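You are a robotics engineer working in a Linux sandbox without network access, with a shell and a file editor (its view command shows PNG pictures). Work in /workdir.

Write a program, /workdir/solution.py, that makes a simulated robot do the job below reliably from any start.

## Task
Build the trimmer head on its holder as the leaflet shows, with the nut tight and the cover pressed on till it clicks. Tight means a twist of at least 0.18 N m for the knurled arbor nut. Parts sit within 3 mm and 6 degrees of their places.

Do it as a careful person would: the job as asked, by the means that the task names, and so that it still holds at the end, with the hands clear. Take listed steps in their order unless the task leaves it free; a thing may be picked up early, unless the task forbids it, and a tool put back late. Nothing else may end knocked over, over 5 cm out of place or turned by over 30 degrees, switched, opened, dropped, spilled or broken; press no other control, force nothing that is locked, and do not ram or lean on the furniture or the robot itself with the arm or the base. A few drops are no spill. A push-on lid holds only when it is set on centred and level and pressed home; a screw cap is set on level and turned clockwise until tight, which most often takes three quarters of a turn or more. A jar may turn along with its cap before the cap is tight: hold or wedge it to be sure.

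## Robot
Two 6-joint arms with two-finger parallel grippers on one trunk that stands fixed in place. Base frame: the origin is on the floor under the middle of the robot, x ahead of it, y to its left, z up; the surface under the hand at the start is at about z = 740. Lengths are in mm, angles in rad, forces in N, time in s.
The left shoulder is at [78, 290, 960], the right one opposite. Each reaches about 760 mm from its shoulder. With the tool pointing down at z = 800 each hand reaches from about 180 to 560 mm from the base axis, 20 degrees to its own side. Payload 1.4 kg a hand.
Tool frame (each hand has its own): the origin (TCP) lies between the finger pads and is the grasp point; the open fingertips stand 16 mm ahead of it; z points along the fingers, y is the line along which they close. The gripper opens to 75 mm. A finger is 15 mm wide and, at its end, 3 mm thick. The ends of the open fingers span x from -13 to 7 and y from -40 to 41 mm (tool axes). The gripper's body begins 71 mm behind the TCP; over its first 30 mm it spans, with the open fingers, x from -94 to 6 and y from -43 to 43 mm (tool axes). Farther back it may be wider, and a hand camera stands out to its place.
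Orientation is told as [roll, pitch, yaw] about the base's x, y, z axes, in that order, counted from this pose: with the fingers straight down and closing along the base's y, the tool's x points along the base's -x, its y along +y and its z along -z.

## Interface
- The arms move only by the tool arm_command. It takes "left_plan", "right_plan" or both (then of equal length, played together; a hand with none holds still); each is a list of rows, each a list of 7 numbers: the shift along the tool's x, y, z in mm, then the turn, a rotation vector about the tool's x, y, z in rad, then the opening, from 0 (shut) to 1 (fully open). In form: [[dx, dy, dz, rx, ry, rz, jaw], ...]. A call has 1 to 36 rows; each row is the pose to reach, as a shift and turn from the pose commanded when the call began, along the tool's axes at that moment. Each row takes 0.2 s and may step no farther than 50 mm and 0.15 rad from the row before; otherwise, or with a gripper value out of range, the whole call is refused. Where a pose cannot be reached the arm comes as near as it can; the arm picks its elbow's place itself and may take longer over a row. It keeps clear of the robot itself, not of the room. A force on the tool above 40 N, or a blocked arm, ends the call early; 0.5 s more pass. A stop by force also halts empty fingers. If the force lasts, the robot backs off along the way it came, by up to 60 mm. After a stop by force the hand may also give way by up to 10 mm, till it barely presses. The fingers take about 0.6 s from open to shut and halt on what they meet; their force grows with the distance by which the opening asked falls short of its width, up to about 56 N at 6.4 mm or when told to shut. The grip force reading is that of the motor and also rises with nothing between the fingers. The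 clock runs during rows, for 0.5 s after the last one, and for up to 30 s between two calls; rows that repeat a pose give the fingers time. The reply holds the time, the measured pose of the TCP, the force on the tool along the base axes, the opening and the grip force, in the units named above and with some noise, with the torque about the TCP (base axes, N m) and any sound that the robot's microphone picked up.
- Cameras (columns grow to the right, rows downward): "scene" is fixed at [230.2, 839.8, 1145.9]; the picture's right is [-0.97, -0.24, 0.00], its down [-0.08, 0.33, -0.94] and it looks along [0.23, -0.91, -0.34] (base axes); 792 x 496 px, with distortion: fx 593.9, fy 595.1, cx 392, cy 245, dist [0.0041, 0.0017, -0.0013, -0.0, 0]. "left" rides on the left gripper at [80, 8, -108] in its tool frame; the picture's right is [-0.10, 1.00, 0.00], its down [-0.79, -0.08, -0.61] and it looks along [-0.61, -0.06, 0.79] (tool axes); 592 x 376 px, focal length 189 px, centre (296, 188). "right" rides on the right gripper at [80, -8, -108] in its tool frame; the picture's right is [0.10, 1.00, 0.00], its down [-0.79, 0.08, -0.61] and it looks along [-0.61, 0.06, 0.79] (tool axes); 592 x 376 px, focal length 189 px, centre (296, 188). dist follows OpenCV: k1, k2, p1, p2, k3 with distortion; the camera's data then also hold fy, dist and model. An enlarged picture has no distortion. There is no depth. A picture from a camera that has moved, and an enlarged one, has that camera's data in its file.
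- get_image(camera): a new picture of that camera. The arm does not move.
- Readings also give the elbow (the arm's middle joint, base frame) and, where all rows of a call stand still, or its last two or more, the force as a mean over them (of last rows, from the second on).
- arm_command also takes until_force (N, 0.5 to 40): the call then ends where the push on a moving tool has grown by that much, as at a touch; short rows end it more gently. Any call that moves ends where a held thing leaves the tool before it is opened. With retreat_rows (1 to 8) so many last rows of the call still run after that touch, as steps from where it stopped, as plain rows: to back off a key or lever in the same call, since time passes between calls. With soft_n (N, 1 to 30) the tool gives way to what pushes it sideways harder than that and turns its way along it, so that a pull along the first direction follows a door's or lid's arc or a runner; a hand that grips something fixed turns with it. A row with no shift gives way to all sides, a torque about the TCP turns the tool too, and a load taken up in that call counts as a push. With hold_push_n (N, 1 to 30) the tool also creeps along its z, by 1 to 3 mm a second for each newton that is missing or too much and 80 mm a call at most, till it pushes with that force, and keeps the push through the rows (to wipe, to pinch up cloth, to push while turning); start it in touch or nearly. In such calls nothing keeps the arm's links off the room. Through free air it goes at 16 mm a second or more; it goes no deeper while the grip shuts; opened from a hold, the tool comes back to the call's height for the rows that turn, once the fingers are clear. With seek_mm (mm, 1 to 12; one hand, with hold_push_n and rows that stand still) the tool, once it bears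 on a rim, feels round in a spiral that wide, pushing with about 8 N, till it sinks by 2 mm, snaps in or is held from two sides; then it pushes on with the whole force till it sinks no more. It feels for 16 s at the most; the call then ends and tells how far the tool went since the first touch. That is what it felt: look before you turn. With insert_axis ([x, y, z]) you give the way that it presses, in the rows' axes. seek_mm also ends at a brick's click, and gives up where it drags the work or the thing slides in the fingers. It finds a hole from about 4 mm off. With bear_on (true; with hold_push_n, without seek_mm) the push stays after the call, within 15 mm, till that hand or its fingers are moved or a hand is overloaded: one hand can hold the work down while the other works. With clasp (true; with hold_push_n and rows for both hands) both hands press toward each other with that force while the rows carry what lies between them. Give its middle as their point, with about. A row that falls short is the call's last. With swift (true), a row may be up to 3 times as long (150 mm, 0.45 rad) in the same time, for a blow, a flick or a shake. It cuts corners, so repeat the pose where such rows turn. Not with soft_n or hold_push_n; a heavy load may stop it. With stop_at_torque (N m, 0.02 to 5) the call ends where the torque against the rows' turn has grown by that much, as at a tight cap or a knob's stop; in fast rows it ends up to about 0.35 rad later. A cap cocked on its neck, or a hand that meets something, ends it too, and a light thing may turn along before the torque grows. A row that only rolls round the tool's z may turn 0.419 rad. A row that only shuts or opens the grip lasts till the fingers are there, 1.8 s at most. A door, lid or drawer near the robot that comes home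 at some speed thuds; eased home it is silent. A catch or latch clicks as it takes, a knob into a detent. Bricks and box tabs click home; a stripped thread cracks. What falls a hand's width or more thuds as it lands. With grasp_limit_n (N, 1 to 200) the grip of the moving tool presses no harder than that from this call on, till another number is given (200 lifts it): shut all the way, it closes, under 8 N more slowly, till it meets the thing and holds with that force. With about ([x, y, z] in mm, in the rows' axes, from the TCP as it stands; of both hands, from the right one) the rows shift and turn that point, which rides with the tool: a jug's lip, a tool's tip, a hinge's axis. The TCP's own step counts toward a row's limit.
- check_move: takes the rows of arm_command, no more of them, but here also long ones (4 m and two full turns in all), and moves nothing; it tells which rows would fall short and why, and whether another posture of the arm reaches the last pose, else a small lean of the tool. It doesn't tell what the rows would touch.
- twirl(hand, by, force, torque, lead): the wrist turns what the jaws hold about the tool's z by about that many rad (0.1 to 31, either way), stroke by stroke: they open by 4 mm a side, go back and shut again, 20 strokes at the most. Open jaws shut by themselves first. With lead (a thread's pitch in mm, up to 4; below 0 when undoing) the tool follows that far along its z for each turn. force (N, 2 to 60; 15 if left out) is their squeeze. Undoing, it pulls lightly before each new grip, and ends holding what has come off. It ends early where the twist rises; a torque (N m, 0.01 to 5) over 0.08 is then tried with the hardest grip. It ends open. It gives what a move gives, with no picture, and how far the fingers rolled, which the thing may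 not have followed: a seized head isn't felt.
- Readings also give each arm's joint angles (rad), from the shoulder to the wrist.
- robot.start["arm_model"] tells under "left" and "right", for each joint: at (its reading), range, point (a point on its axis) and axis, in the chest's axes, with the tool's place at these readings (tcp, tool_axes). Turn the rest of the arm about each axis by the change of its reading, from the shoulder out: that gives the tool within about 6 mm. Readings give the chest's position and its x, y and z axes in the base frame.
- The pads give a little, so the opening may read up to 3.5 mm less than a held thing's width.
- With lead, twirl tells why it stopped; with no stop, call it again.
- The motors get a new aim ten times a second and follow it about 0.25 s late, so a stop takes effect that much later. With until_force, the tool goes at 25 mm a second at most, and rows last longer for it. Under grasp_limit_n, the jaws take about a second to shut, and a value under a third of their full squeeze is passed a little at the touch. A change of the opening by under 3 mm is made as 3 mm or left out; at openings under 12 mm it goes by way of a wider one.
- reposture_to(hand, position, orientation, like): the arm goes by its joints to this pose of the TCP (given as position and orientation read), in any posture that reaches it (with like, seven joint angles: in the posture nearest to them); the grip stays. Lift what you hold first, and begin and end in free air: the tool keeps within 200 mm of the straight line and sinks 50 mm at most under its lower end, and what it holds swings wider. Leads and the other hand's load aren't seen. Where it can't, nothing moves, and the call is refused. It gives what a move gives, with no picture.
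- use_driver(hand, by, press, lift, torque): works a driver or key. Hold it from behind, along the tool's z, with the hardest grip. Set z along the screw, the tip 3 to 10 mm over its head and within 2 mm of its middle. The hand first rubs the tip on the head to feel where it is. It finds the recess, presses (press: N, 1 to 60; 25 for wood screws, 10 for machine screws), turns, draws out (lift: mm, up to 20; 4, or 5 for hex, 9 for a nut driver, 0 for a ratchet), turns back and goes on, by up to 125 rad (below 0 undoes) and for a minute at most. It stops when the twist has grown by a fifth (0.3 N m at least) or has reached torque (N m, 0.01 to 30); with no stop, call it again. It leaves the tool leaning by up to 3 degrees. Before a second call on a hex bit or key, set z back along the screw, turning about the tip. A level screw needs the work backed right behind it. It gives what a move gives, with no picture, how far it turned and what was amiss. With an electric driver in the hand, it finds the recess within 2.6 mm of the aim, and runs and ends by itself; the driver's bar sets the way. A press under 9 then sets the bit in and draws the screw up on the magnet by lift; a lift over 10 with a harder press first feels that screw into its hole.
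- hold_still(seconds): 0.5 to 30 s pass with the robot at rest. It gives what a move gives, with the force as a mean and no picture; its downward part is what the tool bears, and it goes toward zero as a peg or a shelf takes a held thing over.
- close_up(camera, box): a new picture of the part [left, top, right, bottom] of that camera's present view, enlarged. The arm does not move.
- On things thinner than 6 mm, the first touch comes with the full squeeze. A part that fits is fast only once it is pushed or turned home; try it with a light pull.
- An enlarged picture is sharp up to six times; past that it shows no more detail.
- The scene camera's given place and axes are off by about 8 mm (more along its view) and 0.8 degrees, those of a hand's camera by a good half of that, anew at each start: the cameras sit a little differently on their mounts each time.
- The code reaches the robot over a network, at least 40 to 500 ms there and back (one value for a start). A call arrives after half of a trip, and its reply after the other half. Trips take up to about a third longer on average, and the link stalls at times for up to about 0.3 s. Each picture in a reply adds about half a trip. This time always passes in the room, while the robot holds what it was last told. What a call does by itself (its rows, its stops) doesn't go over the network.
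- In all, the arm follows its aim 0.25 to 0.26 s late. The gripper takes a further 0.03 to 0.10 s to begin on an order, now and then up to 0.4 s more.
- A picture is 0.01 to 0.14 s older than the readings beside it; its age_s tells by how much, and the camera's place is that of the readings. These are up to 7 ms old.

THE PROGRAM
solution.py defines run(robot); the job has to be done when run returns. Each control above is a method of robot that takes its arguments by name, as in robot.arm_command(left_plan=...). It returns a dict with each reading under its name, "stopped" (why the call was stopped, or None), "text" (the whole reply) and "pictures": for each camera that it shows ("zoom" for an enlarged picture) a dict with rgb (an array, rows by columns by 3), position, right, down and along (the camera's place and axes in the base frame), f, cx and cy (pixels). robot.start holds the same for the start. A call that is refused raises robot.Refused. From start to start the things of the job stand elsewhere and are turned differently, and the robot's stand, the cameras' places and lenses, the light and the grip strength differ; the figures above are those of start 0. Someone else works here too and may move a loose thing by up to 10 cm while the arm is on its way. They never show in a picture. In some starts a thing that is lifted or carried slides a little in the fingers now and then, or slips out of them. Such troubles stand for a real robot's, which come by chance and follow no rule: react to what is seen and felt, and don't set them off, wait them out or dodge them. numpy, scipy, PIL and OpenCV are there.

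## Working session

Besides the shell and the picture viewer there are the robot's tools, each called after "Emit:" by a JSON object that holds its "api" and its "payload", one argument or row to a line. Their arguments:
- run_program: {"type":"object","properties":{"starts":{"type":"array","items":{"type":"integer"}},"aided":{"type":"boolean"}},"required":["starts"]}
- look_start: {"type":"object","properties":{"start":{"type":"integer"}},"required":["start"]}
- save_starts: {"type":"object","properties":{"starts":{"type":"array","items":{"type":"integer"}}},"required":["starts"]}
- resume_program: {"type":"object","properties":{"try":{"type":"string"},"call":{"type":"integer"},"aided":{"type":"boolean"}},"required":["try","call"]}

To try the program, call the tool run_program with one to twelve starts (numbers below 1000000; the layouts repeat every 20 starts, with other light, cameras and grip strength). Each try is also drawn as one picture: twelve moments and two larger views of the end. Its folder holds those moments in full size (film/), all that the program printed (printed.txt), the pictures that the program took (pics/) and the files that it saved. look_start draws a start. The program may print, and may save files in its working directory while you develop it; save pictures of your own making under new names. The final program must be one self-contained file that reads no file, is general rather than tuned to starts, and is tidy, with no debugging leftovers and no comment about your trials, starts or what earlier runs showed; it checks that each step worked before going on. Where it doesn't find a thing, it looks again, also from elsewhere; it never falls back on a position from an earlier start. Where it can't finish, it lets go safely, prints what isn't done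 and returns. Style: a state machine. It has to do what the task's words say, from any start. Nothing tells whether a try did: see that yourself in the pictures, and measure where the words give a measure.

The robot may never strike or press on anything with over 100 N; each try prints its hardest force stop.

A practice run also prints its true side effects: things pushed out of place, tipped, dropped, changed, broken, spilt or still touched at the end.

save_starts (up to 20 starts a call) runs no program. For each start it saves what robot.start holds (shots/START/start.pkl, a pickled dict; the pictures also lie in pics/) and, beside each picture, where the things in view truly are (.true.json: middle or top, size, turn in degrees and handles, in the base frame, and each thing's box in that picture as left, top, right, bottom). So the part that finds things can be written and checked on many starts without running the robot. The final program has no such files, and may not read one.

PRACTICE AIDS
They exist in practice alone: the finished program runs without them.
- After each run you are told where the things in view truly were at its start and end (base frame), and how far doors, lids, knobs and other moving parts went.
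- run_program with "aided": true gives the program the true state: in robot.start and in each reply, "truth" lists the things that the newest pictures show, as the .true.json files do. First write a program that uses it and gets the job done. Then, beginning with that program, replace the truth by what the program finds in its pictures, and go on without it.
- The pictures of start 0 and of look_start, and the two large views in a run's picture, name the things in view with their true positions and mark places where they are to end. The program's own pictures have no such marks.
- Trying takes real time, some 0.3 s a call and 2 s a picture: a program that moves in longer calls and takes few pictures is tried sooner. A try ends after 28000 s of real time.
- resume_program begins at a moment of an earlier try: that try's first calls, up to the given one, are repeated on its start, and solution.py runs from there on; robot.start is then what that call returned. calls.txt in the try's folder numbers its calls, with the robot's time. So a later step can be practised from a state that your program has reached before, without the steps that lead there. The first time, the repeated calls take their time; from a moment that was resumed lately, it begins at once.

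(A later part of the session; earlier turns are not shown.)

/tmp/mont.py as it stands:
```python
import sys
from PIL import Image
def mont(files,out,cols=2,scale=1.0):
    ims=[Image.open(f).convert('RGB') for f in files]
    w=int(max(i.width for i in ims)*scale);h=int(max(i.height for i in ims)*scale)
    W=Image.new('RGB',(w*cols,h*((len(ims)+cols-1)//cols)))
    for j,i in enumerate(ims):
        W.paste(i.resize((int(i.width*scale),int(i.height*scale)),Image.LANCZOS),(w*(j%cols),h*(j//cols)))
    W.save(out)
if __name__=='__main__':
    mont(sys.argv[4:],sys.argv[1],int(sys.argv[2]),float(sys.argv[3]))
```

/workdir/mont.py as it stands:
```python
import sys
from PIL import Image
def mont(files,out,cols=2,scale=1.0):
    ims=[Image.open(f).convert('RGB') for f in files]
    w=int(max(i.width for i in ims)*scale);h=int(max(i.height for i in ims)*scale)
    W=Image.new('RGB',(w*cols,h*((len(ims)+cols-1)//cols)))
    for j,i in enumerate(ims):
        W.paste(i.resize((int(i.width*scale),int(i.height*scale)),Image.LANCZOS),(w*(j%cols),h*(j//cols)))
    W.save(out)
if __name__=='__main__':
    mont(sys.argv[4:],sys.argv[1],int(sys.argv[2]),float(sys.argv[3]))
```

```bash
cd /workdir; cat src/50_arm.py src/60_bench.py
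```

```text
# ---------------------------------------------------------------- the arms

SHOULDER = np.array([60.0, 300.0, 960.0])
UPPER_ARM, FOREARM, ELBOW_KINK = 264.0, np.hypot(245, 60), np.arctan2(60, 245)
WRIST_TO_TCP = np.array([44.0, 0.0, 166.3])
JOINT_LOW = np.array([-2.5, -1.5, ELBOW_KINK + 0.1, -1.5, 0.1, -2.0])
JOINT_HIGH = np.array([2.9, 2.0, 3.0, 1.5, 3.05, 2.0])
STIFFNESS = np.array([80, 80, 80, 10, 10, 10]) * 1000.0   # N mm / rad
FRICTION = np.array([4, 16, 12, 7, 6, 6]) * 1e-3          # rad by which a joint trails its aim
PLAY = np.array([2.5, 0, 0, 0, 0, 0]) * 1e-3              # rad by which a link trails its motor
FULL_GAP = 75.0
PINCH = np.array([-1.5, 0.0, 12.0])                       # the spot of the fingertips that takes a part


class Trouble(Exception):
    """A step did not go as it should."""


def forward(side, joints):
    """The tool's pose at these joint angles, and each joint's twist."""
    s = SIDE[side]
    links = ((frame(SHOULDER * [1, s, 1]), (0, 0, -s)), (shift(20), (0, 1, 0)), (shift(z=UPPER_ARM), (0, 1, 0)),
             (shift(-60, 0, 245), (0, 1, 0)), (frame((0, 0, 74), [[-1, 0, 0], [0, 0, s], [0, s, 0]]), (s, 0, 0)),
             (np.eye(4), (0, 0, s)))
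    pose, points, axes = np.eye(4), [], []
    for (link, axis), angle in zip(links, joints):
        pose = pose @ link @ turn(*np.multiply(axis, angle))
        points.append(pose[:3, 3])
        axes.append(pose[:3, :3] @ axis)
    return pose @ frame(DOWN @ WRIST_TO_TCP, DOWN), np.c_[np.cross(points, axes), axes].T


def inverse(side, pose):
    """The joint angles for a tool pose, elbow up; the elbow comes out straight where it is too far."""
    s = SIDE[side]
    x, y, z = apply(pose, -WRIST_TO_TCP) - SHOULDER * [1, s, 1]
    bearing = np.arctan2(y, x)
    wrist = rot((0, 0, -bearing)) @ pose[:3, :3] @ DOWN
    pitch = np.arctan2(wrist[0, 2], wrist[2, 2])
    out, up = np.hypot(x, y) - 20 + 74 * np.sin(pitch), z + 74 * np.cos(pitch)
    bend = np.arccos(np.clip((out ** 2 + up ** 2 - UPPER_ARM ** 2 - FOREARM ** 2) / (2 * UPPER_ARM * FOREARM), -1, 1))
    shoulder = np.arctan2(out, up) - np.arctan2(FOREARM * np.sin(bend), UPPER_ARM + FOREARM * np.cos(bend))
    elbow = bend + ELBOW_KINK
    return np.array([-s * bearing, shoulder, elbow, np.pi + pitch - shoulder - elbow,
                     np.pi / 2 - s * np.arcsin(np.clip(wrist[1, 2], -1, 1)), s * np.arctan2(wrist[1, 0], wrist[1, 1])])


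def leaning(place, yaw, lean):
    """The tool's pose with its pinch at the place, closing level, the fingers leaning away along the yaw."""
    return frame(place, rot((0, 0, yaw)) @ rot((0, -lean, 0)) @ DOWN) @ frame(-PINCH)


def camera_pose(picture):
    u, _, v = np.linalg.svd(np.c_[picture["right"], picture["down"], picture["along"]])
    return frame(picture["position"], u @ v)


def read_pose(reply, side):
    axes = Rotation.from_euler("xyz", reply[side + "_orientation"]).as_matrix() @ DOWN
    return frame(reply[side + "_position"], axes)


class Hand(Node):
    """A tool's true pose: that of the read joint angles plus offsets, which are its unknowns."""

    units = np.full(6, DEG)

    def __init__(self, side, joints):
        super().__init__(None)
        self.side, self.joints, self.offsets, self.slack = side, joints, np.zeros(6), np.zeros(6)
        self.nudge(0)

    def twists(self):
        return self.joint_twists

    def nudge(self, step):
        self.offsets = self.offsets + step
        self.local, self.joint_twists = forward(self.side, self.joints + self.offsets + self.slack)

    def follow(self, joints):
        self.slack = np.clip(self.slack + self.joints - joints, -PLAY, PLAY)
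        self.joints = joints
        self.nudge(0)

    def jacobian(self, point):
        """How each joint shifts this point and turns the tool."""
        twists = self.joint_twists
        return np.r_[twists[:3] + np.cross(twists[3:].T, point).T, twists[3:]]


class Arm:
    """Moves one hand to true poses, making up for the joints' offsets, friction and play."""

    def __init__(self, robot, side, belief):
        self.robot, self.side, self.belief = robot, side, belief
        pose, picture = read_pose(robot.start, side), robot.start["pictures"][side]
        self.hand = Hand(side, inverse(side, pose))
        self.camera = Camera(side, picture, inv(pose) @ camera_pose(picture), self.hand)
        self.fingers = [Node(np.eye(4), self.hand, FINGER) for _ in range(2)]
        self.body = Node(np.eye(4), self.hand, BODY)
        belief.assume(self.hand, (1, 1, 1, 2, 2, 2))
        belief.assume(self.camera, (3.5, 3.5, 8, 0.5, 0.5, 0.5))
        self.aim, self.pushed = self.hand.joints, np.zeros(6)
        self.opening, self.parked, self.heard = FULL_GAP, False, ""
        self.note(robot.start)

    @property
    def pose(self):
        return self.hand.pose

    def note(self, reply):
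        """Take in the readings of a reply."""
        joints = inverse(self.side, read_pose(reply, self.side))
        moved = np.abs(joints - self.hand.joints)
        self.belief.loosen(self.hand, (np.minimum(moved / 2, 0.002) + 0.004 * moved + 0.0002) / DEG)
        self.hand.follow(joints)
        self.gap = reply[self.side + "_finger_gap"]
        self.force = np.array(reply.get(self.side + "_mean force", reply[self.side + "_wrist_force"]))
        self.torque = np.array(reply[self.side + "_torque"])
        self.heard += " ".join(line for line in reply["text"].splitlines() if "sound" in line or "hear" in line)
        self.fingers[0].local = shift(y=self.gap / 2)
        self.fingers[1].local = shift(y=-self.gap / 2) @ np.diag([1.0, -1, 1, 1])

    def joints_for(self, pose):
        return inverse(self.side, pose) - self.hand.offsets

    def leeway(self, pose):
        """How far, in rad, the tightest joint is from its limit at this pose."""
        joints = inverse(self.side, pose)
        both = np.array([joints, joints - self.hand.offsets])
        return min((both - JOINT_LOW).min(), (JOINT_HIGH - both).min())

    def play(self, aims, rest=2, **options):
        """Run through these joint aims, one to a row, and stay on the last for so many more rows."""
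        aims = np.clip(list(aims) + [aims[-1]] * rest, JOINT_LOW, JOINT_HIGH)
        for batch in np.array_split(aims, (len(aims) + 35) // 36):
            origin = inv(forward(self.side, self.aim)[0])
            rows = [[*as_vector(origin @ forward(self.side, aim)[0]).tolist(), self.opening / FULL_GAP] for aim in batch]
            reply = self.robot.arm_command(**{self.side + "_plan": rows}, **options)
            self.aim, self.parked = batch[-1], False
            self.note(reply)
            if reply["stopped"]:
                self.aim, self.pushed = self.hand.joints, np.zeros(6)
                raise Trouble(reply["stopped"])

    def aim_for(self, change):
        """The aim that changes the joints by so much; a joint that turns back first has to undo its lag."""
        way = np.sign(change) * (np.abs(change) > 0.0007)
        lag = np.abs(way) * (way - self.pushed) * 0.75 * FRICTION
        self.pushed = np.where(way != 0, way, self.pushed)
        return self.aim + (change + lag + way * PLAY + self.hand.slack) * np.abs(way)

    def sweep(self, aim, pace=30.0, via=None, **options):
        """Go to the aim at so many mm a row, evenly in the joints or else bent by via(part of the way)."""
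        def along(part):
            return self.aim + (aim - self.aim) * part + (via(part) if via else 0)

        poses = [forward(self.side, along(part))[0] for part in np.linspace(0, 1, 9)]
        steps = np.array([as_vector(inv(a) @ b) for a, b in zip(poses, poses[1:])])
        lengths = np.maximum(np.linalg.norm(steps[:, :3], axis=1) / pace, np.linalg.norm(steps[:, 3:], axis=1) / 0.11)
        count = int(np.ceil(8 * lengths.max() + 1e-6))
        self.play([along((k + 1) / count) for k in range(count)], **options)

    def go(self, pose, pace=30.0, straight=False, **options):
        if self.leeway(pose) < 0:
            raise Trouble("a pose is out of reach")
        start = self.pose
        first, last = inverse(self.side, start), inverse(self.side, pose)

        def via(part):
            return inverse(self.side, blend(start, pose, part)) - first - (last - first) * part

        self.sweep(self.aim_for(last - first), pace, via if straight else None, **options)

    def rise(self, height, pace=12.0):
        """Go straight up, or down for a height below zero."""
        self.go(shift(z=height) @ self.pose, pace, straight=True)

    def trim(self, pose, point, within=0.3):
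        """Bring a point of the tool's frame level to where it would be at the pose, by the joints that do not stick."""
        fine = [0, 3, 4, 5]
        for _ in range(6):
            here = apply(self.pose, point)
            error = np.r_[apply(pose, point) - here, rotvec(pose[:3, :3] @ self.pose[:3, :3].T)]
            if np.linalg.norm(error[:2]) < within and abs(error[5]) < 0.02:
                return
            weights = np.array([1 / 0.1, 1 / 0.1, 0, 1 / 0.02, 1 / 0.02, 1 / 0.01])
            rows = np.r_[self.hand.jacobian(here)[:, fine] * weights[:, None], np.diag([250, 30, 30, 30])]
            change = np.zeros(6)
            change[fine] = np.linalg.lstsq(rows, np.r_[error * weights, np.zeros(4)], rcond=None)[0]
            self.play([self.aim_for(change)], rest=1)

    def strain(self, point, force, twist=0.0):
        """The change of aim that puts this force (N) on a point, and this twist (N mm) about the vertical."""
        return self.hand.jacobian(point).T @ np.r_[force, 0, 0, twist] / STIFFNESS

    def set_gap(self, gap, **options):
        self.opening = float(np.clip(gap, 0, FULL_GAP))
        self.play([self.aim], rest=3, **options)

    def park_pose(self):
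        return leaning((410, SHOULDER[1] * SIDE[self.side], 1195), 0, 70 * DEG)

    def park_by_joints(self):
        """Go to the park pose in a way that also makes the commanded pose known."""
        pose = self.park_pose()
        joints = inverse(self.side, pose)
        reply = self.robot.reposture_to(
            hand=self.side, position=pose[:3, 3].tolist(), like=np.insert(joints, 2, 0).tolist(),
            orientation=Rotation.from_matrix(pose[:3, :3] @ DOWN).as_euler("xyz").tolist())
        self.note(reply)
        self.aim, self.parked = joints, True
        self.pushed = np.clip((joints - self.hand.joints) / FRICTION, -1, 1)


# ---------------------------------------------------------------- what is where

SEEN = 0.15           # least support for a thing to count as seen in a picture
LYING = (25, 25, 0.15, 0.1, 0.1, 10)


class Part(Node):
    """A thing of the job; its parent is the bench, a hand or the holder, and None while it is not found."""

    def __init__(self, kind):
        super().__init__(np.eye(4), None, kind.shape)
        self.kind = kind

    @property
    def place(self):
        return self.pose[:3, 3]

    @property
    def points(self):
        return apply(self.pose, self.shape.vertices)


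class Workplace:
    """The cameras, the arms and the things, and the ways to see where they are."""

    def __init__(self, robot):
        self.robot, self.belief = robot, Belief()
        picture = robot.start["pictures"]["scene"]
        self.scene = Camera("scene", picture, camera_pose(picture))
        self.bench = Node(shift(z=BENCH_Z))
        self.belief.assume(self.scene, (7, 7, 16, 0.8, 0.8, 0.8))
        self.belief.assume(self.bench, (0, 0, 1.5, 0.1, 0.1, 0))
        self.arms = {side: Arm(robot, side, self.belief) for side in SIDE}
        self.holder = Part(HOLDER)
        self.parts = [Part(kind) for kind in (CUP, HOUSING, NUT, EYELET, EYELET, SPRING, SPOOL, COVER)]
        for part in [self.holder] + self.parts:
            self.belief.assume(part, LYING)

    def known(self):
        return [part for part in [self.holder] + self.parts if part.parent]

    def blockers(self):
        return self.known() + [node for arm in self.arms.values() for node in arm.fingers + [arm.body]]

    def attach(self, part, parent, pose, spread):
        part.parent, part.local = parent, inv(parent.pose) @ pose
        self.belief.assume(part, spread)

    def measure(self, pairs, least=SEEN):
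        """Refine the belief with those (view, thing) pairs that show well; gives each pair's support."""
        pairs = [(view, thing) for view, thing in pairs if view and len(view.outline(thing, self.blockers())[0]) > 9]
        supports, before = dict.fromkeys(pairs, 0.0), self.belief.remember()
        while pairs:
            for view, thing in pairs:
                doubt = self.belief.doubt(view, thing) / view.scale(thing)
                if doubt > 3:
                    reach = min(2.5 * doubt, 50)
                    score, pose = scan(view, thing, reach, others=self.blockers(), grain=max(reach / 35, 0.6), level=False)
                    if score > 0.05:
                        self.belief.observe(view, thing, pose)
            supports.update(zip(pairs, self.belief.fit(pairs, self.blockers(), widest=6)))
            if min(supports[pair] for pair in pairs) >= least:
                break
            pairs = [pair for pair in pairs if supports[pair] >= least]
            self.belief.recall(before)
        DEV.measured(self, supports)  #DEV
        return supports

    def look(self, arm, groups, fingers=False):
        """One picture of each group by the hand's camera and one of all by the scene's; gives the best supports."""
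        things = list(dict.fromkeys(thing for group in groups for thing in group))
        pairs = []
        for group in groups:
            view = arm.camera.frame_in(self.robot, np.concatenate([thing.points for thing in group]), 12)
            pairs += [(view, thing) for thing in group]
        tips = apply(arm.pose, [(0, y, z) for y in (-arm.gap / 2, arm.gap / 2) for z in (-20, 16)])
        view = self.scene.frame_in(self.robot, np.concatenate([tips] + [thing.points for thing in things]), 12)
        supports = self.measure(pairs + [(view, thing) for thing in things + arm.fingers * fingers])
        return {thing: max([0] + [s for (_, seen), s in supports.items() if seen is thing]) for thing in things}

    def sight_fingers(self, arm):
        """Learn how the hand's camera sits, from the fingers."""
        points = np.concatenate([apply(finger.pose, FINGER.vertices[:16]) for finger in arm.fingers])
        view = arm.camera.frame_in(self.robot, points, 15)
        supports = self.belief.fit([(view, finger) for finger in arm.fingers], arm.fingers)
        DEV.measured(self, {(view, f): s for f, s in zip(arm.fingers, supports)})  #DEV
        return min(supports)

    # ------------------------------------------------------------ searching

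    def spots(self, around=None, reach=0.0):
        """Places on the bench, 60 mm apart, that a hand can get to; only those near a given place, if any."""
        grid = np.stack(np.meshgrid(np.arange(270, 760, 60), np.arange(-450, 451, 60), [BENCH_Z]), -1).reshape(-1, 3)
        keep = np.hypot(grid[:, 0] - SHOULDER[0], np.abs(grid[:, 1]) - SHOULDER[1]) < 740
        if around is not None:
            keep &= np.linalg.norm((grid - around)[:, :2], axis=1) < reach + 43
        return grid[keep]

    def pictures_of(self, camera, spots, zoom):
        """Enlarged pictures that together show all of these spots that the camera can see."""
        pixels, depth = camera.whole.project(spots)
        pixels = pixels[camera.whole.within(pixels) & (depth > 30)]
        pixels = pixels[pixels[:, 1] < (camera.whole.size[1] if camera is self.scene else camera.whole.centre[1])]
        views, half = [], 0.42 * camera.whole.size / zoom
        while len(pixels):
            near = pixels[pixels[:, 0] <= pixels[:, 0].min() + 2 * half[0]]
            near = near[near[:, 1] <= near[:, 1].min() + 2 * half[1]]
            middle = (near.min(0) + near.max(0)) / 2
            views.append(camera.box(self.robot, middle, zoom))
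            pixels = pixels[np.any(np.abs(pixels - middle) > half + 0.01, axis=1)]
        return views

    def stands_free(self, view, kind, pose):
        """Whether a part could stand here: apart from the other things, not behind one, with bench around it."""
        eye, middle = view.node.pose[:3, 3], apply(pose, [kind.shape.middle])
        if any(np.linalg.norm(other.place - pose[:3, 3]) < kind.radius + min(other.kind.radius, 55) - 3
               for other in self.known() if other.parent is self.bench):
            return False
        if kind.radius > 20:
            return True
        if any(other.shape.hides(apply(inv(other.pose), eye), apply(inv(other.pose), middle))[0]
               for other in self.blockers()):
            return False
        angles = np.arange(16) * np.pi / 8
        ring = view.project(middle)[0] + np.c_[np.cos(angles), np.sin(angles)] * 24 * view.scale(Node(pose, shape=kind.shape))
        bench = view.colours(view.project(self.spots())[0])
        around = view.colours(ring)
        return len(bench) < 5 or np.sum(np.abs(around / np.median(bench, axis=0) - 1).max(1) < 0.13) >= 7

    def candidates(self, views, kind, spots):
        """Poses at which the views seem to show this kind of part, the likeliest first."""
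        yaws = [0.0] if kind.round else np.arange(-4, 5) * 8 * DEG if kind is HOLDER else np.arange(6) * np.pi / 6
        found = []
        for spot in spots:
            view = min(views, key=lambda v: np.abs(v.project(spot)[0] / v.size - 0.5).max())
            pixel, depth = view.project(spot)
            if not view.within(pixel, -20):
                continue
            cells = [(0, 0)] if depth > 500 else oblong(15, 15)
            for x, y in cells:
                ghost = Node(frame(spot + (x, y, 0)), shape=kind.shape)
                score, pose = scan(view, ghost, 30 / len(cells) ** 0.5, yaws, self.blockers(), grain=1.5)
                if score > 0.06 and view.tinted(kind, pose) > kind.share and self.stands_free(view, kind, pose):
                    found.append((score, pose))
        best = []
        for _, pose in sorted(found, key=lambda entry: -entry[0]):
            if all(np.linalg.norm((pose - other)[:2, 3]) > 15 for other in best):
                best.append(pose)
        DEV.log("candidates", kind.name, views[0].node.name, [(round(s, 2), p[:2, 3].round().tolist()) for s, p in sorted(found, key=lambda e: -e[0])[:5]])  #DEV
        return best

    def confirm(self, part, camera, pose, reach=6.0):
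        """Take a close picture of where the part may lie, and put it there in the belief if it shows."""
        kind, before = part.kind, self.belief.remember()
        part.parent = None
        view = camera.frame_in(self.robot, apply(pose, kind.shape.vertices), reach + 8)
        if view:
            yaws = [0.0] if kind.round else np.arange(-9, 9) * (1.5 if kind is HOLDER else 10) * DEG
            pose = scan(view, Node(pose, shape=kind.shape), reach, yaws, self.blockers(), grain=0.7)[1]
            self.attach(part, self.bench, pose, LYING)
            self.belief.observe(view, part, pose)
            support = self.belief.fit([(view, part)], self.blockers(), widest=2.5)[0]
            DEV.measured(self, {(view, part): support}, "confirm tint %.2f" % view.tinted(kind, part.pose))  #DEV
            if support > kind.clear and view.tinted(kind, part.pose) > kind.share:
                return True
        self.belief.recall(before)
        part.parent = None
        return False

    def search(self, parts, camera, spots):
        """Look for these parts around the spots, the big ones first."""
        views = self.pictures_of(camera, spots, 2.0)
        for part in sorted(parts, key=lambda p: -p.kind.radius) if views else []:
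            part.parent = None
            near = spots if part is not self.holder else spots[np.abs(spots[:, 1]) < 200]
            any(self.confirm(part, camera, pose) for pose in self.candidates(views, part.kind, near)[:3])

    # ------------------------------------------------------------ keeping clear

    def obstacles(self, without=None):
        """Upright cylinders (x, y, radius, top) around the things on the bench and the holder."""
        rows = [(*part.place[:2], part.kind.radius + 1, part.points[:, 2].max())
                for part in self.known() if part not in (without, self.holder) and not isinstance(part.parent, Hand)]
        if self.holder.parent:
            posts = [(0, 0, 27, 69), (0, 0, 43, 24), (0, 0, 66, 6), (45, 0, 19, 50), (75, 0, 19, 56), (105, 0, 19, 56)]
            posts += [(x, y, 16, 13) for x, y in oblong(44, 54)]
            rows += [(*apply(self.holder.pose, (x, y, 0))[:2], radius, BENCH_Z + top) for x, y, radius, top in posts]
        return np.array(rows).reshape(-1, 4)


def hand_spheres(gap):
    """Balls (x, y, z, radius) in the tool's frame that cover the low parts of a hand."""
    finger = [(2, 2, 13, 4), (-5, 2, 13, 4), (2, 3, 0, 5), (-16, 3, 0, 5), (0, 6, -18, 8), (-32, 6, -18, 8),
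              (-4, 13, -45, 13), (-45, 13, -42, 13), (-85, 13, -53, 13)]
    balls = [(x, side * (y + gap / 2), z, r) for x, y, z, r in finger for side in (1, -1)]
    balls += [(-4, y, -71, 14) for y in (-32, 0, 32)] + [(87, 0, -118, 22), (50, 0, -120, 12), (15, 0, -120, 12)]
    return np.array(balls, float)


def clearance(pose, balls, obstacles):
    """The least distance, in mm, from the balls at this pose of the tool to the obstacles."""
    centres = apply(pose, balls[:, :3])[:, None]
    aside = np.linalg.norm(centres[..., :2] - obstacles[:, :2], axis=2) - obstacles[:, 2]
    return float(np.min(np.maximum(aside, centres[..., 2] - obstacles[:, 3]) - balls[:, 3:], initial=100))
```

```bash
cd /workdir; cat src/70_job.py dev/wrap.py dev/lib2.py
```

```text
# ---------------------------------------------------------------- the job

HOVER = 50.0          # height over a grip from which the part is looked at
SPARE = 22.0          # how much wider than a part the fingers open for it
OVERVIEWS = (((500, 170), -10), ((440, 260), 5), ((560, 300), 0), ((420, 60), -35))


@dataclass
class Grasp:
    arm: Arm
    yaw: float          # of the hand as it takes the part
    lean: float
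    aside: float        # where the pinch is along the closing line, from the part's axis
    skew: float         # by how much the closing fingers will turn the part
    seat_yaw: float     # of the hand as it puts the part in

    def pose(self, kind, foot, yaw):
        return leaning(foot + rot((0, 0, yaw)) @ (0, self.aside, kind.grip_height), yaw, self.lean)


class Job:
    """A state machine: each state is a method that does its step, checks it and returns the next state."""

    def __init__(self, robot):
        self.world = Workplace(robot)
        self.todo = list(self.world.parts)
        self.grasp, self.setbacks = None, 0

    @property
    def part(self):
        return self.todo[0]

    @property
    def arm(self):
        return self.grasp.arm

    def fitted(self, kind):
        return [part for part in self.world.parts if part.kind is kind and part not in self.todo]

    # ------------------------------------------------------------ getting about

    def travel(self, arm, goal, carrying=None):
        """Take the hand to the goal, as high over the things as it takes."""
        for other in self.world.arms.values():
            if other is not arm and not other.parked:
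                self.park(other)
        self.cross(arm, goal, carrying)

    def park(self, arm):
        self.cross(arm, arm.park_pose())
        arm.parked = True

    def cross(self, arm, goal, carrying=None):
        balls, obstacles = hand_spheres(max(arm.gap, arm.opening)), self.world.obstacles()
        if carrying:
            rim = apply(carrying.local, carrying.shape.vertices[::3])
            balls = np.r_[balls, np.c_[rim, np.zeros(len(rim))]]

        def raised(pose, level):
            pose = shift(z=max(level - pose[2, 3], 0)) @ pose
            inward = SHOULDER[:2] * (1, SIDE[arm.side]) - pose[:2, 3]
            steps = (shift(*(inward * part)) @ pose for part in np.arange(0, 0.5, 0.01))
            return next((step for step in steps if arm.leeway(step) > 0.08), pose)

        for level in np.arange(BENCH_Z + 50, BENCH_Z + 260, 10):
            ends = [raised(pose, level) for pose in (arm.pose, goal)]
            path = np.linspace(*(inverse(arm.side, pose) for pose in ends), 30)[1:-1]
            if min(clearance(forward(arm.side, joints)[0], balls, obstacles) for joints in path) > 20:
                break
        if ends[0][2, 3] > arm.pose[2, 3] + 3:
            arm.go(ends[0], 20, straight=True, rest=0)
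        if ends[1][2, 3] > goal[2, 3] + 3:
            arm.go(ends[1], rest=1)
            arm.go(goal, 15, straight=True)
        else:
            arm.go(goal)

    # ------------------------------------------------------------ planning a grasp

    def seat_of(self, part):
        """The pose in which the part is home."""
        holder = self.world.holder.pose
        if part.kind in (CUP, HOUSING, NUT, SPRING):
            return holder @ shift(z=part.kind.seat) @ turn(z=np.pi / 2)
        housing = self.fitted(HOUSING)[0]
        level = upright((*housing.place[:2], holder[2, 3] + part.kind.seat), heading(housing.pose))
        if part.kind is not EYELET:
            return level
        slots = sorted((level @ shift(x) for x in (45, -45)), key=lambda slot: slot[1, 3])
        taken = [eyelet.place for eyelet in self.fitted(EYELET)]
        return next(slot for slot in slots if all(np.linalg.norm(slot[:3, 3] - place) > 30 for place in taken))

    def plan(self, part):
        """The grasp that is easiest on the arm and keeps farthest from the other things."""
        kind, seat = part.kind, self.seat_of(part)
        obstacles, balls = self.world.obstacles(without=part), hand_spheres(min(kind.grip_width + SPARE, FULL_GAP))

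        def effort(arm, pose, lift):
            leeway = min(arm.leeway(pose), arm.leeway(shift(z=lift) @ pose))
            joints = inverse(arm.side, pose)
            return (np.inf if leeway < 0.1 else 0.3 / leeway) + (joints[4] - np.pi / 2) ** 2 + 0.4 * joints[5] ** 2

        def crowding(pose):
            room = clearance(pose, balls, obstacles)
            return np.inf if room < 3 else 8 / room

        options = []
        yaws = np.arange(-120, 121, 6) * DEG
        for arm, lean, aside in product(self.world.arms.values(), np.arange(22, 50, 3) * DEG,
                                        {kind.grip_aside, -kind.grip_aside}):
            grasp = Grasp(arm, 0, lean, aside, 0, 0)

            def placing(yaw):
                return effort(arm, grasp.pose(kind, seat[:3, 3], yaw), kind.entry - kind.seat + 25)

            if kind.round:
                best = min(yaws, key=placing)
                ways = [(yaw, 0, best) for yaw in yaws]
            else:
                across = heading(part.pose) + np.pi / 2
                skews = np.arange(-24, 25, 6) * DEG if kind is EYELET else [0]
                angles = [0] if kind is EYELET else np.arange(42, 139, 6) * DEG
                ways = [(wrap(across + angle + half + skew), skew, wrap(heading(seat) + np.pi / 2 + angle, np.pi))
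                        for angle in angles for half in (0, np.pi) for skew in skews]
            for yaw, skew, seat_yaw in ways:
                pose = grasp.pose(kind, part.place, yaw)
                cost = 0.5 * effort(arm, pose, HOVER)
                if cost < np.inf:
                    cost += crowding(pose) + placing(seat_yaw) + 2 * lean ** 2 + 4 * abs(skew)
                    options.append((cost, Grasp(arm, yaw, lean, aside, skew, seat_yaw)))
        cost, grasp = min(options, key=lambda option: option[0], default=(np.inf, None))
        if cost == np.inf:
            raise Trouble(f"no hand can get at the {kind.name}")
        DEV.log("plan", kind.name, grasp.arm.side, np.round([cost, grasp.yaw / DEG, grasp.lean / DEG, grasp.aside, grasp.skew / DEG, grasp.seat_yaw / DEG], 1))  #DEV
        return grasp

    # ------------------------------------------------------------ the states

    def survey(self):
        world = self.world
        for arm in world.arms.values():
            arm.park_by_joints()
        world.search(world.parts + [world.holder], world.scene, world.spots())
        if not world.holder.parent:
            raise Trouble("the holder is not in sight")
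        return self.calibrate

    def calibrate(self):
        """Each hand looks at its fingers and at the holder from two sides, which shows its true pose."""
        world = self.world
        for side in ("right", "left"):
            arm, sign = world.arms[side], SIDE[side]
            for (x, y, z), yaw, lean, gap in (((-45, 45, 150), -35, 28, FULL_GAP), ((-20, 10, 125), 5, 38, 20)):
                arm.opening = gap
                self.travel(arm, leaning(world.holder.place + (x, y * sign, z), yaw * sign * DEG, lean * DEG))
                world.sight_fingers(arm)
                if world.look(arm, [[world.holder]], fingers=True)[world.holder] < SEEN:
                    raise Trouble(f"the {side} hand does not see the holder")
        return self.find

    def find(self):
        world, part = self.world, self.part
        for (x, y), yaw in OVERVIEWS:
            for arm in world.arms.values():
                if not part.parent:
                    sign = SIDE[arm.side]
                    self.travel(arm, leaning((x, y * sign, BENCH_Z + 160), yaw * sign * DEG, 25 * DEG))
                    world.search([part], arm.camera, world.spots(arm.pose[:3, 3], 230))
        if not part.parent:
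            raise Trouble(f"the {part.kind.name} is nowhere to be seen")
        return self.approach

    def grip_pose(self):
        return self.grasp.pose(self.part.kind, self.part.place, self.grasp.yaw)

    def approach(self):
        world, part = self.world, self.part
        self.grasp = self.plan(part)
        self.arm.opening = min(part.kind.grip_width + SPARE, FULL_GAP)
        self.travel(self.arm, shift(z=HOVER) @ self.grip_pose())
        for height in (part.kind.height - part.kind.grip_height + 16, None):
            world.belief.loosen(part, np.array((1, 1, 0, 0, 0, 3)))
            if world.look(self.arm, [[part]], fingers=True)[part] < SEEN:
                raise Trouble("lost")
            if height:
                self.grasp = self.plan(part)
                self.arm.go(shift(z=height) @ self.grip_pose(), 12, straight=True)
        return self.take

    def take(self):
        world, arm, part, kind = self.world, self.arm, self.part, self.part.kind
        goal = self.grip_pose()
        arm.trim(shift(z=arm.pose[2, 3] - goal[2, 3]) @ goal, PINCH, 0.8)
        arm.rise(goal[2, 3] - arm.pose[2, 3], 5)
        DEV.log("grip error", DEV.error(arm.pose, goal, PINCH), arm.force)  #DEV
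        arm.trim(goal, PINCH, 0.8)
        DEV.log("grip error", DEV.error(arm.pose, goal, PINCH), arm.force)  #DEV
        arm.set_gap(0, grasp_limit_n=kind.squeeze)
        arm.play([arm.aim], rest=3)
        DEV.log("gap", arm.gap, arm.force)  #DEV
        yaw = self.grasp.yaw if kind.round else heading(part.pose) + self.grasp.skew
        held = inv(arm.pose) @ upright(part.place, yaw)
        held[1, 3] = (inv(goal) @ part.pose)[1, 3]
        world.attach(part, arm.hand, arm.pose @ held, (1.5, 1.5, 1.5, 2, 2, 2))
        arm.rise(25)
        expected = part.pose  #DEV
        if world.look(arm, [[part]])[part] < SEEN:
            raise Trouble("not held")
        DEV.log("in hand", DEV.error(part.pose, expected), arm.gap)  #DEV
        return self.carry

    def hand_pose_for(self, height):
        """The hand's pose that has the held part over its seat, with its foot at this height on the holder."""
        part = self.part
        seat, period = self.seat_of(part), 1e-6 if part.kind.round else np.pi
        wanted = self.grasp.seat_yaw + heading(leaning((0, 0, 0), 0, self.grasp.lean) @ part.local)
        yaw = wanted + wrap(heading(seat) - wanted, period)
        return upright(seat[:3, 3] + UP * (height - part.kind.seat), yaw) @ inv(part.local)

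    def height(self):
        """How high the part's foot is on the holder."""
        return self.part.place[2] - self.world.holder.place[2]

    def miss(self):
        """How far the part's foot is from being over its seat."""
        return (self.part.place - self.seat_of(self.part)[:3, 3])[:2]

    def watch(self):
        """Look at the part and the holder; gives the part's support."""
        world, part = self.world, self.part
        world.belief.loosen(part, np.array((0.3, 0.3, 0.3, 0.5, 0.5, 0.5)))
        marks = [world.holder] + self.fitted(HOUSING)
        support = world.look(self.arm, [marks + [part]] + [[part]] * (part.kind.radius < 20))[part]
        DEV.log("watch h %.1f" % self.height(), self.miss(), DEV.error(part.pose, self.hand_pose_for(0) @ part.local)[3:], self.arm.force)  #DEV
        return support

    def carry(self):
        self.travel(self.arm, self.hand_pose_for(self.part.kind.entry + 22), self.part)
        self.watch()
        return self.align

    def line_up(self, within=0.3):
        self.arm.trim(self.hand_pose_for(self.height()), self.part.local[:3, 3], within)

    def align(self):
        arm, kind = self.arm, self.part.kind
        arm.go(self.hand_pose_for(kind.entry + 10), 6, straight=True)
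        self.watch()
        self.line_up(0.6)
        arm.rise(kind.entry + 4 - self.height(), 3)
        for _ in range(4):
            self.line_up()
            self.watch()
            if np.linalg.norm(self.miss()) < 0.5:
                break
        return self.lower

    def lower(self):
        arm, kind = self.arm, self.part.kind
        free = arm.force[2]
        while arm.force[2] < free + 2.5 and self.height() > kind.seat - 8:
            arm.rise(-3.5, 2)
            DEV.log("lower h %.1f" % self.height(), self.miss(), arm.force)  #DEV
        self.watch()
        return self.release

    def release(self):
        world, arm, part = self.world, self.arm, self.part
        arm.set_gap(arm.gap + 14)
        world.attach(part, world.holder, part.pose, (1, 1, 2, 1.5, 1.5, 2))
        arm.rise(part.kind.entry - part.kind.seat + 25)
        self.watch()
        self.todo.pop(0)
        return self.find if self.todo else None

    def run(self, state=None):
        state = state or self.survey
        while state:
            DEV.enter(self, state)  #DEV
            state = state()


def run(robot):
    Job(robot).run()


import pickle, sys, types, os, traceback, time
np.set_printoptions(precision=2, suppress=True, linewidth=200)
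class Spy:
    def __init__(s, robot): s.r = robot; s.start = robot.start; s.Refused = robot.Refused; s.n = 0
    def __getattr__(s, name):
        def call(**k):
            r = getattr(s.r, name)(**k); s.n += 1; DEV.calls = s.n
            if 'clock' in r: DEV.clock = r['clock']
            extra = [l for l in r['text'].splitlines() if not l.startswith(('left', 'right', 'chest', 'clock'))] if name != 'close_up' else []
            if extra: DEV.log('  reply:', extra)
            return r
        return call
class Stop(BaseException): pass
class DEV:
    calls = 0; clock = 0; k = 0; f = None
    @staticmethod
    def log(*a):
        if DEV.f is None: DEV.f = open('log.txt', 'w')
        print('[%d %.0fs]' % (DEV.calls, DEV.clock), *a, file=DEV.f, flush=True)
    @staticmethod
    def error(T, goal, point=(0, 0, 0)):
        return np.r_[apply(T, point) - apply(goal, point), rotvec(T[:3, :3] @ goal[:3, :3].T) / DEG].round(1)
    @staticmethod
    def measured(world, supports, note=''):
        views = list(dict.fromkeys(v for v, t in supports)); out = []; ims = []
        for v in views:
            im = v.rgb.copy()
            mine = [(t, s) for (w, t), s in supports.items() if w is v]
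            for k, (t, s) in enumerate(mine):
                for u, w in np.round(v.project(apply(t.pose, v.outline(t, world.blockers())[0]))[0]).astype(int): im[w:w + 2, u:u + 2] = [(0, 255, 0), (255, 0, 0), (0, 255, 255), (255, 255, 0)][k % 4]
            if v.node.name != 'scene': im = im[::-1, ::-1]
            ims.append(cv2.resize(im, (592, 376), interpolation=cv2.INTER_AREA))
            out.append(v.node.name[0] + ':' + ','.join('%s %d' % (t.kind.name.split()[-1][:4] if hasattr(t, 'kind') else 'f', s * 100) for t, s in mine))
        DEV.k += 1
        if ims: cv2.imwrite('v%03d.jpg' % DEV.k, np.hstack(ims)[..., ::-1])
        DEV.log('  v%03d' % DEV.k, note, ' | '.join(out))
    @staticmethod
    def enter(job, state):
        name = state.__name__ + ':' + (job.part.kind.name.split()[-1] if job.todo else '')
        DEV.log('==', name)
        class P(pickle.Pickler):
            def persistent_id(s, o):
                if isinstance(o, Spy): return 'robot'
                if isinstance(o, (Shape, Kind)): return shared()[id(o)]
                if isinstance(o, (type, types.FunctionType)) and globals().get(o.__name__) is o: return o.__name__
        P(open('s%03d.pkl' % DEV.calls, 'wb')).dump((job, state.__name__, DEV.calls, DEV.k))
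        if name == STOP: raise Stop
def shared():
    d = {}
    for n, o in list(globals().items()):
        if isinstance(o, (Shape, Kind)): d[id(o)] = n
        if isinstance(o, Kind): d[id(o.shape)] = n + '.shape'
    return d
def load(path, robot):
    class U(pickle.Unpickler):
        def persistent_load(s, n): return robot if n == 'robot' else eval(n)
    return U(open(path, 'rb')).load()
def run(robot):
    spy = Spy(robot); t0 = time.process_time()
    try:
        if RESUME:
            job, name, spy.n, DEV.k = load(RESUME, spy); DEV.calls = spy.n
            job.run(getattr(job, RESUME_STATE or name))
        else:
            job = Job(spy); job.run()
    except Stop: pass
    except Exception: DEV.log(traceback.format_exc()); print('CRASH', traceback.format_exc()[-300:])
    DEV.log('cpu %.0f' % (time.process_time() - t0), [(p.kind.name.split()[-1], p.place.round(1).tolist()) for p in job.world.known()])
import pickle, glob, json, os, time, sys
from plot import *
for f in sorted(glob.glob('/workdir/src/[0-9]*.py')): exec(compile(open(f).read(),f,'exec'))
np.set_printoptions(precision=2,suppress=True,linewidth=200)
_s=open('/workdir/dev/lib.py').read(); exec(_s[_s.index('def campose'):])
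```

```bash
cd /workdir; ls runs/012_start3 | head -100; cat runs/012_start3/log.txt; cat dev/exp9.py; sed -n '/def campose/,$p' dev/lib.py
```

```text
calls.txt
film
film.png
log.txt
pics
printed.txt
s000.pkl
s017.pkl
s034.pkl
s041.pkl
s055.pkl
s060.pkl
s076.pkl
s082.pkl
s086.pkl
s093.pkl
s109.pkl
s114.pkl
s151.pkl
s156.pkl
s160.pkl
solution.py
v001.jpg
v002.jpg
v003.jpg
v004.jpg
v005.jpg
v006.jpg
v007.jpg
v008.jpg
v009.jpg
v010.jpg
v011.jpg
v012.jpg
v013.jpg
v014.jpg
v015.jpg
v016.jpg
v017.jpg
v018.jpg
v019.jpg
v020.jpg
v021.jpg
v022.jpg
v023.jpg
v024.jpg
v025.jpg
v026.jpg
v027.jpg
v028.jpg
v029.jpg
v030.jpg
v031.jpg
v032.jpg
v033.jpg
v034.jpg
v035.jpg
v036.jpg
v037.jpg
v038.jpg
[0 0s] == survey:cup
[6 2s] candidates holder scene [(0.2, [560.0, -16.0]), (0.09, [434.0, -96.0]), (0.08, [693.0, -54.0]), (0.08, [561.0, 0.0]), (0.07, [684.0, -147.0])]
[7 2s]   v001 confirm tint 1.00 s:hold 48
[7 2s] candidates spool cover scene [(0.39, [621.0, -322.0]), (0.11, [610.0, -296.0]), (0.09, [714.0, -147.0]), (0.08, [501.0, -344.0]), (0.08, [480.0, -328.0])]
[8 2s]   v002 confirm tint 0.99 s:cove 69
[8 2s] candidates spool housing scene [(0.28, [496.0, 297.0]), (0.22, [496.0, 300.0]), (0.1, [464.0, 348.0]), (0.07, [543.0, 258.0])]
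[9 2s]   v003 confirm tint 0.93 s:hous 34
[9 2s] candidates wound spool scene [(0.38, [472.0, -300.0]), (0.37, [472.0, -300.0]), (0.1, [452.0, -232.0]), (0.1, [480.0, -300.0]), (0.1, [480.0, -302.0])]
[10 2s]   v004 confirm tint 0.27 s:spoo 59
[10 2s] candidates guard cup scene [(0.32, [382.0, 75.0]), (0.15, [502.0, -417.0]), (0.14, [652.0, -20.0]), (0.13, [524.0, -446.0]), (0.12, [696.0, -64.0])]
[11 2s]   v005 confirm tint 1.00 s:cup 51
[11 2s] candidates arbor nut scene [(0.3, [398.0, -122.0]), (0.28, [398.0, -120.0])]
[12 2s]   v006 confirm tint 0.95 s:nut 54
[12 2s] candidates line eyelet scene [(0.23, [462.0, -58.0]), (0.22, [462.0, -60.0]), (0.21, [594.0, 132.0]), (0.18, [486.0, 170.0]), (0.15, [424.0, -226.0])]
[13 2s]   v007 confirm tint 1.00 s:eyel 28
[13 2s] candidates line eyelet scene [(0.2, [594.0, 132.0]), (0.18, [486.0, 170.0]), (0.15, [424.0, -226.0]), (0.15, [471.0, 160.0]), (0.14, [603.0, -126.0])]
[14 2s]   v008 confirm tint 1.00 s:eyel 46
[14 2s] candidates spool spring scene [(0.14, [434.0, -208.0]), (0.12, [465.0, 206.0]), (0.12, [486.0, 168.0]), (0.11, [576.0, 92.0]), (0.11, [436.0, 4.0])]
[15 2s]   v009 confirm tint 0.93 s:spri 14
[16 2s]   v010 confirm tint 1.00 s:spri 4
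[17 2s]   v011 confirm tint 1.00 s:spri 13
[17 2s] == calibrate:cup
[19 35s]   v012  r:f 75,f 76
[21 35s]   v013  r:hold 46 | s:hold 52,f 75,f 70
[23 38s]   v014  r:f 72,f 72
[25 38s]   v015  r:hold 46 | s:hold 51,f 72,f 24
[28 48s]   v016  l:f 79,f 73
[30 48s]   v017  l:hold 52 | s:hold 53,f 76,f 81
[32 51s]   v018  l:f 74,f 77
[34 51s]   v019  l:hold 50 | s:hold 50,f 62,f 48
[34 51s] == find:cup
[34 51s] == approach:cup
[34 51s] plan guard cup right [ 1.3 48.  31.   0.   0.  30. ]
[38 62s]   v020  r:cup 44 | s:cup 48,f 68,f 63
[38 62s] plan guard cup right [ 1.3 48.  31.   0.   0.  30. ]
[41 65s]   v021  r:cup 50 | s:cup 48,f 63,f 52
[41 65s] == take:cup
[44 69s] grip error [ 1.   1.1  1.4  0.3 -0.6  0.2] [-0.4  -0.25  1.19]
[50 75s] grip error [ 0.3  0.8 -0.2  0.6 -0.5  0.1] [-1.2 -0.6  2.5]
[52 79s] gap 55.4 [-0.6  -0.83  1.3 ]
[55 81s]   v022  r:cup 44 | s:cup 52
[55 81s] in hand [-0.6 -0.1 -0.6 -0.   0.1 -1.5] 55.4
[55 81s] == carry:cup
[60 87s]   v023  r:hold 51,cup 61 | s:hold 48,cup 59
[60 87s] watch h 67.4 [-2.46 -1.08] [ 0.3  0.4 -0.3] [0.46 0.31 0.32]
[60 87s] == align:cup
[63 89s]   v024  r:hold 49,cup 61 | s:hold 49,cup 57
[63 89s] watch h 59.1 [0.74 0.81] [ 0.1 -0.3  0. ] [ 0.8  -0.02 -0.34]
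[76 103s]   v025  r:hold 49,cup 58 | s:hold 47,cup 53
[76 103s] watch h 50.1 [ 0.18 -0.44] [-0.2 -0.1  0. ] [-0.2  1.1 -1.5]
[76 103s] == lower:cup
[77 105s] lower h 50.6 [ 1.32 -0.06] [0.14 0.02 0.2 ]
[78 106s] lower h 48.2 [2.89 0.57] [-0.94 -0.37  0.25]
[79 108s] lower h 47.7 [3.9  0.64] [-1.05 -0.61  0.92]
[80 110s] lower h 47.7 [3.82 0.9 ] [-3.67 -1.63  2.26]
[82 110s]   v026  r:hold 48,cup 58 | s:hold 46,cup 52
[82 110s] watch h 48.3 [4.21 0.45] [-0.  -0.8  0. ] [-3.67 -1.63  2.26]
[82 110s] == release:cup
[86 114s]   v027  r:hold 48,cup 10 | s:hold 47,cup 16
[86 114s] watch h 46.7 [6.67 1.28] [ -0.3   1.3 -28.6] [-0.21 -0.25 -1.29]
[86 114s] == find:housing
[86 114s] == approach:housing
[86 114s] plan spool housing left [  1.8  58.   25.  -46.3   0.  -71. ]
[90 124s]   v028  l:hous 25 | s:hous 38,f 64,f 53
[90 124s] plan spool housing left [  1.8  58.   25.  -46.3   0.  -71. ]
[93 126s]   v029  l:hous 23 | s:hous 37,f 61,f 59
[93 126s] == take:housing
[98 133s] grip error [ 2.3 -0.1  4.4  0.2 -0.1 -0.1] [ 0.39 -0.45  0.98]
[104 139s] grip error [ 0.   0.5 -0.3  0.3  0.2 -0. ] [-0.4 -0.1  1.3]
[106 142s] gap 3.9 [-0.49 -0.15  0.09]
[109 144s]   v030  l:hous 23 | s:hous 33
[109 144s] in hand [ 0.1  0.  -0.3  0.5  0.8 -1.4] 3.9
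[109 144s] == carry:housing
[114 153s]   v031  l:hold 49,hous 24 | s:hold 49,hous 28
[114 153s] watch h 75.3 [7.9  5.56] [ 0.3 -0.5 -0.3] [-0.28 -0.08  0.18]
[114 153s] == align:housing
[117 155s]   v032  l:hold 47,hous 24 | s:hold 47,hous 29
[117 155s] watch h 69.3 [5.84 1.87] [ 0.3 -1.5 -0.4] [ 3.38 -0.63  1.58]
[127 165s]   v033  l:hold 45,hous 24 | s:hold 47,hous 28
[127 165s] watch h 62.2 [ 0.45 -2.16] [-0.3 -0.6 -0.3] [-0.3  0.1  3. ]
[135 171s]   v034  l:hold 47,hous 25 | s:hold 46,hous 29
[135 171s] watch h 62.3 [ 0.3  -1.82] [-0.3 -0.5 -0.4] [ 0.7 -1.1  2.2]
[143 178s]   v035  l:hold 47,hous 26 | s:hold 46,hous 29
[143 178s] watch h 62.2 [ 0.12 -1.04] [-0.1 -0.5 -0.2] [-1.8 -0.1  2.1]
[151 184s]   v036  l:hold 45,hous 25 | s:hold 46,hous 29
[151 184s] watch h 59.1 [-1.62  2.1 ] [0.4 0.  0.1] [-0.7 -0.7  0.5]
[151 184s] == lower:housing
[152 186s] lower h 54.9 [-1.03  1.68] [-1.24  0.25  0.82]
[153 188s] lower h 54.9 [0.58 0.51] [0.09 0.56 1.51]
[154 189s] lower h 55.0 [1.55 0.02] [ 1.43 -1.64  4.23]
[156 189s]   v037  l:hold 48,hous 24 | s:hold 46,hous 28
[156 189s] watch h 54.9 [1.51 0.14] [ 0.1 -0.8 -0.1] [ 1.43 -1.64  4.23]
[156 189s] == release:housing
[160 194s]   v038  l:hold 44,hous 26 | s:hold 48,hous 33
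[160 194s] watch h 54.9 [1.47 0.25] [-0.1  0.1 -1.7] [-1.86  0.99 -1.15]
[160 194s] == find:nut
[160 194s] cpu 33 [('holder', [552.0, 5.6, 739.4]), ('cup', [558.8, 7.0, 786.0]), ('housing', [553.6, 5.9, 794.2]), ('nut', [395.7, -109.7, 739.8]), ('eyelet', [457.2, -41.4, 739.6]), ('eyelet', [588.0, 148.0, 739.3]), ('spool', [473.3, -284.9, 739.9]), ('cover', [622.2, -304.8, 739.6])]
def run(robot):
    spy=Spy(robot); b=Belief(); arm=Arm(spy,'left',b); arm.park_by_joints()
    arm.go(leaning((530,30,880),-30*DEG,38*DEG)); arm.rise(-20,5)
    out=[]; rng=np.random.default_rng(1)
    base=arm.aim.copy(); base[2]=arm.hand.joints[2]; base[5]=arm.hand.joints[5]
    for mode,(back,prof) in enumerate((([.012,-.045,0,.03,.028,0],[1,1,.5,0]),([.012,-.045,0,.03,.028,0],[1,1,.75,.5,.3,.15,.05,0]),([.016,-.05,0,.04,.04,0],[1,1,0]))):
        for k in range(7):
            a=base+rng.normal(size=6)*[.003,.003,0,.006,.006,0]
            arm.play([a+np.array(back)*f for f in prof],rest=1); q1=arm.hand.joints.copy()
            c=a+np.array([.003,0,0,.006,.005,0]); 
            arm.play([c+np.array([0,.005*f,0,0,0,0]) for f in (0,1,2)],rest=1); q2=arm.hand.joints.copy()
            out.append((mode,a,q1,q2))
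    pickle.dump(out,open('stairs.pkl','wb'))
def campose(p):
    U,_,Vt=np.linalg.svd(np.c_[p['right'],p['down'],p['along']]); return frame(p['position'],U@Vt)
def load_run(d):
    log=pickle.load(open(d+'/log.pkl','rb'))
    files=[f for f in sorted(glob.glob(d+'/pics/*.png')) if '/000_' not in f]
    k=0
    for i,(name,kw,r,pics) in enumerate(log):
        for c,p in pics.items():
            if i==0: f=d+f'/pics/000_{c}.png'
            else: f=files[k];k+=1
            p['file']=f
    return log
def rgb(p):
    if 'rgb' not in p: p['rgb']=cv2.imread(p['file'])[...,::-1].copy()
    return p
def draw(view,things,others=(),z=1,crop=False,step=4):
    im=cv2.resize(view.rgb,None,fx=z,fy=z,interpolation=cv2.INTER_CUBIC)
    allp=[]
    for k,t in enumerate(things):
        pts,n=view.outline(t,others,step=step)
        px=(view.project(apply(t.pose,pts))[0]+0.5)*z-0.5
        allp.append(px)
        for u,v in np.round(px).astype(int): im[max(v-1,0):v+1,max(u-1,0):u+1]=[(0,255,0),(255,0,0),(0,255,255),(255,255,0)][k%4]
    if crop and len(allp[0]):
        a=np.maximum(allp[0].min(0)-25,0).astype(int);b=(allp[0].max(0)+25).astype(int)
        im=im[a[1]:b[1],a[0]:b[0]]
    return im
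```

View /workdir/start0/pics/000_scene.png

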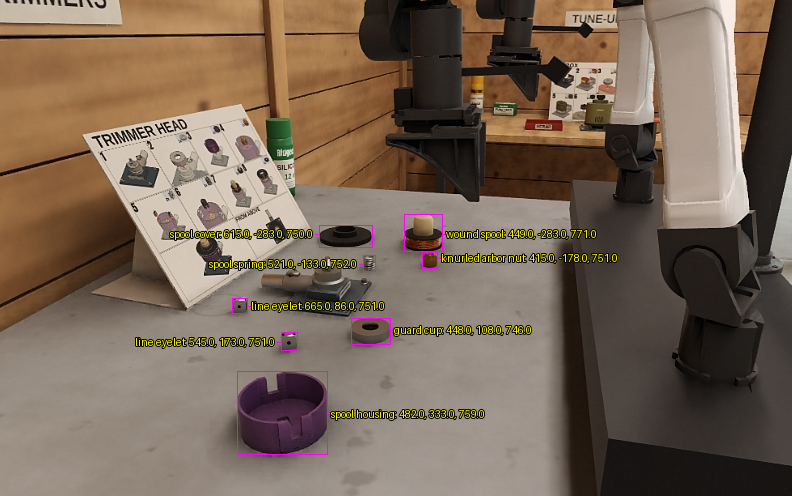

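```bash
cd /workdir; ls pics | head -80; ls runs/002_start3/pics runs/003_start3/pics | head -80; cat shots/3/pics/000_scene.true.json | head -120
```

```text
runs/002_start3/pics:
000_left.json
000_left.png
000_right.json
000_right.png
000_scene.json
000_scene.png
001_zoom.json
001_zoom.png
002_zoom.json
002_zoom.png
003_zoom.json
003_zoom.png
004_zoom.json
004_zoom.png
005_zoom.json
005_zoom.png
006_zoom.json
006_zoom.png
007_zoom.json
007_zoom.png
008_zoom.json
008_zoom.png
009_zoom.json
009_zoom.png
010_zoom.json
010_zoom.png

runs/003_start3/pics:
000_left.json
000_left.png
000_right.json
000_right.png
000_scene.json
000_scene.png
003_left.json
003_left.png
004_zoom.json
004_zoom.png
007_left.json
007_left.png
008_zoom.json
008_zoom.png
009_zoom.json
009_zoom.png
066_left.json
066_left.png
067_zoom.json
067_zoom.png
068_zoom.json
068_zoom.png
{"time_s": 0.0, "things": [{"name": "guard cup", "centre": [376.0, 86.0, 746.0], "size": [56.0, 56.0, 13.0], "yaw": -98.0, "tilt": 0, "foot_top_z": [740.0, 753.0], "box": [402, 338, 444, 365]}, {"name": "spool housing", "centre": [492.0, 307.0, 759.0], "size": [96.0, 96.0, 38.0], "yaw": -92.0, "tilt": 0, "foot_top_z": [740.0, 778.0], "box": [211, 370, 302, 448]}, {"name": "line eyelet", "centre": [481.0, 178.0, 751.0], "size": [10.0, 20.0, 22.0], "yaw": -99.0, "tilt": 0, "foot_top_z": [740.0, 761.0], "box": [312, 354, 330, 376]}, {"name": "line eyelet", "centre": [589.0, 141.0, 751.0], "size": [10.0, 20.0, 22.0], "yaw": -68.0, "tilt": 0, "foot_top_z": [740.0, 761.0], "box": [255, 332, 272, 349]}, {"name": "spool spring", "centre": [451.0, -39.0, 752.0], "size": [22.0, 21.0, 24.0], "yaw": -123.0, "tilt": 0, "foot_top_z": [740.0, 764.0], "box": [396, 298, 411, 316]}, {"name": "wound spool", "centre": [465.0, -288.0, 771.0], "size":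 [77.0, 77.0, 63.0], "yaw": -110.0, "tilt": 0, "foot_top_z": [740.0, 803.0], "box": [422, 231, 463, 271]}, {"name": "knurled arbor nut", "centre": [391.0, -112.0, 751.0], "size": [27.0, 27.0, 23.0], "yaw": -121.0, "tilt": 0, "foot_top_z": [740.0, 763.0], "box": [444, 287, 462, 306]}, {"name": "spool cover", "centre": [613.0, -312.0, 750.0], "size": [109.0, 109.0, 21.0], "yaw": -62.0, "tilt": 0, "foot_top_z": [740.0, 761.0], "box": [348, 238, 402, 260]}]}
```

```bash
cd /workdir; python mont.py /tmp/m.png 3 0.8 runs/002_start3/pics/0{01,02,03,04,05,06,07,08,09}_zoom.png
```

```text
(no output)
```

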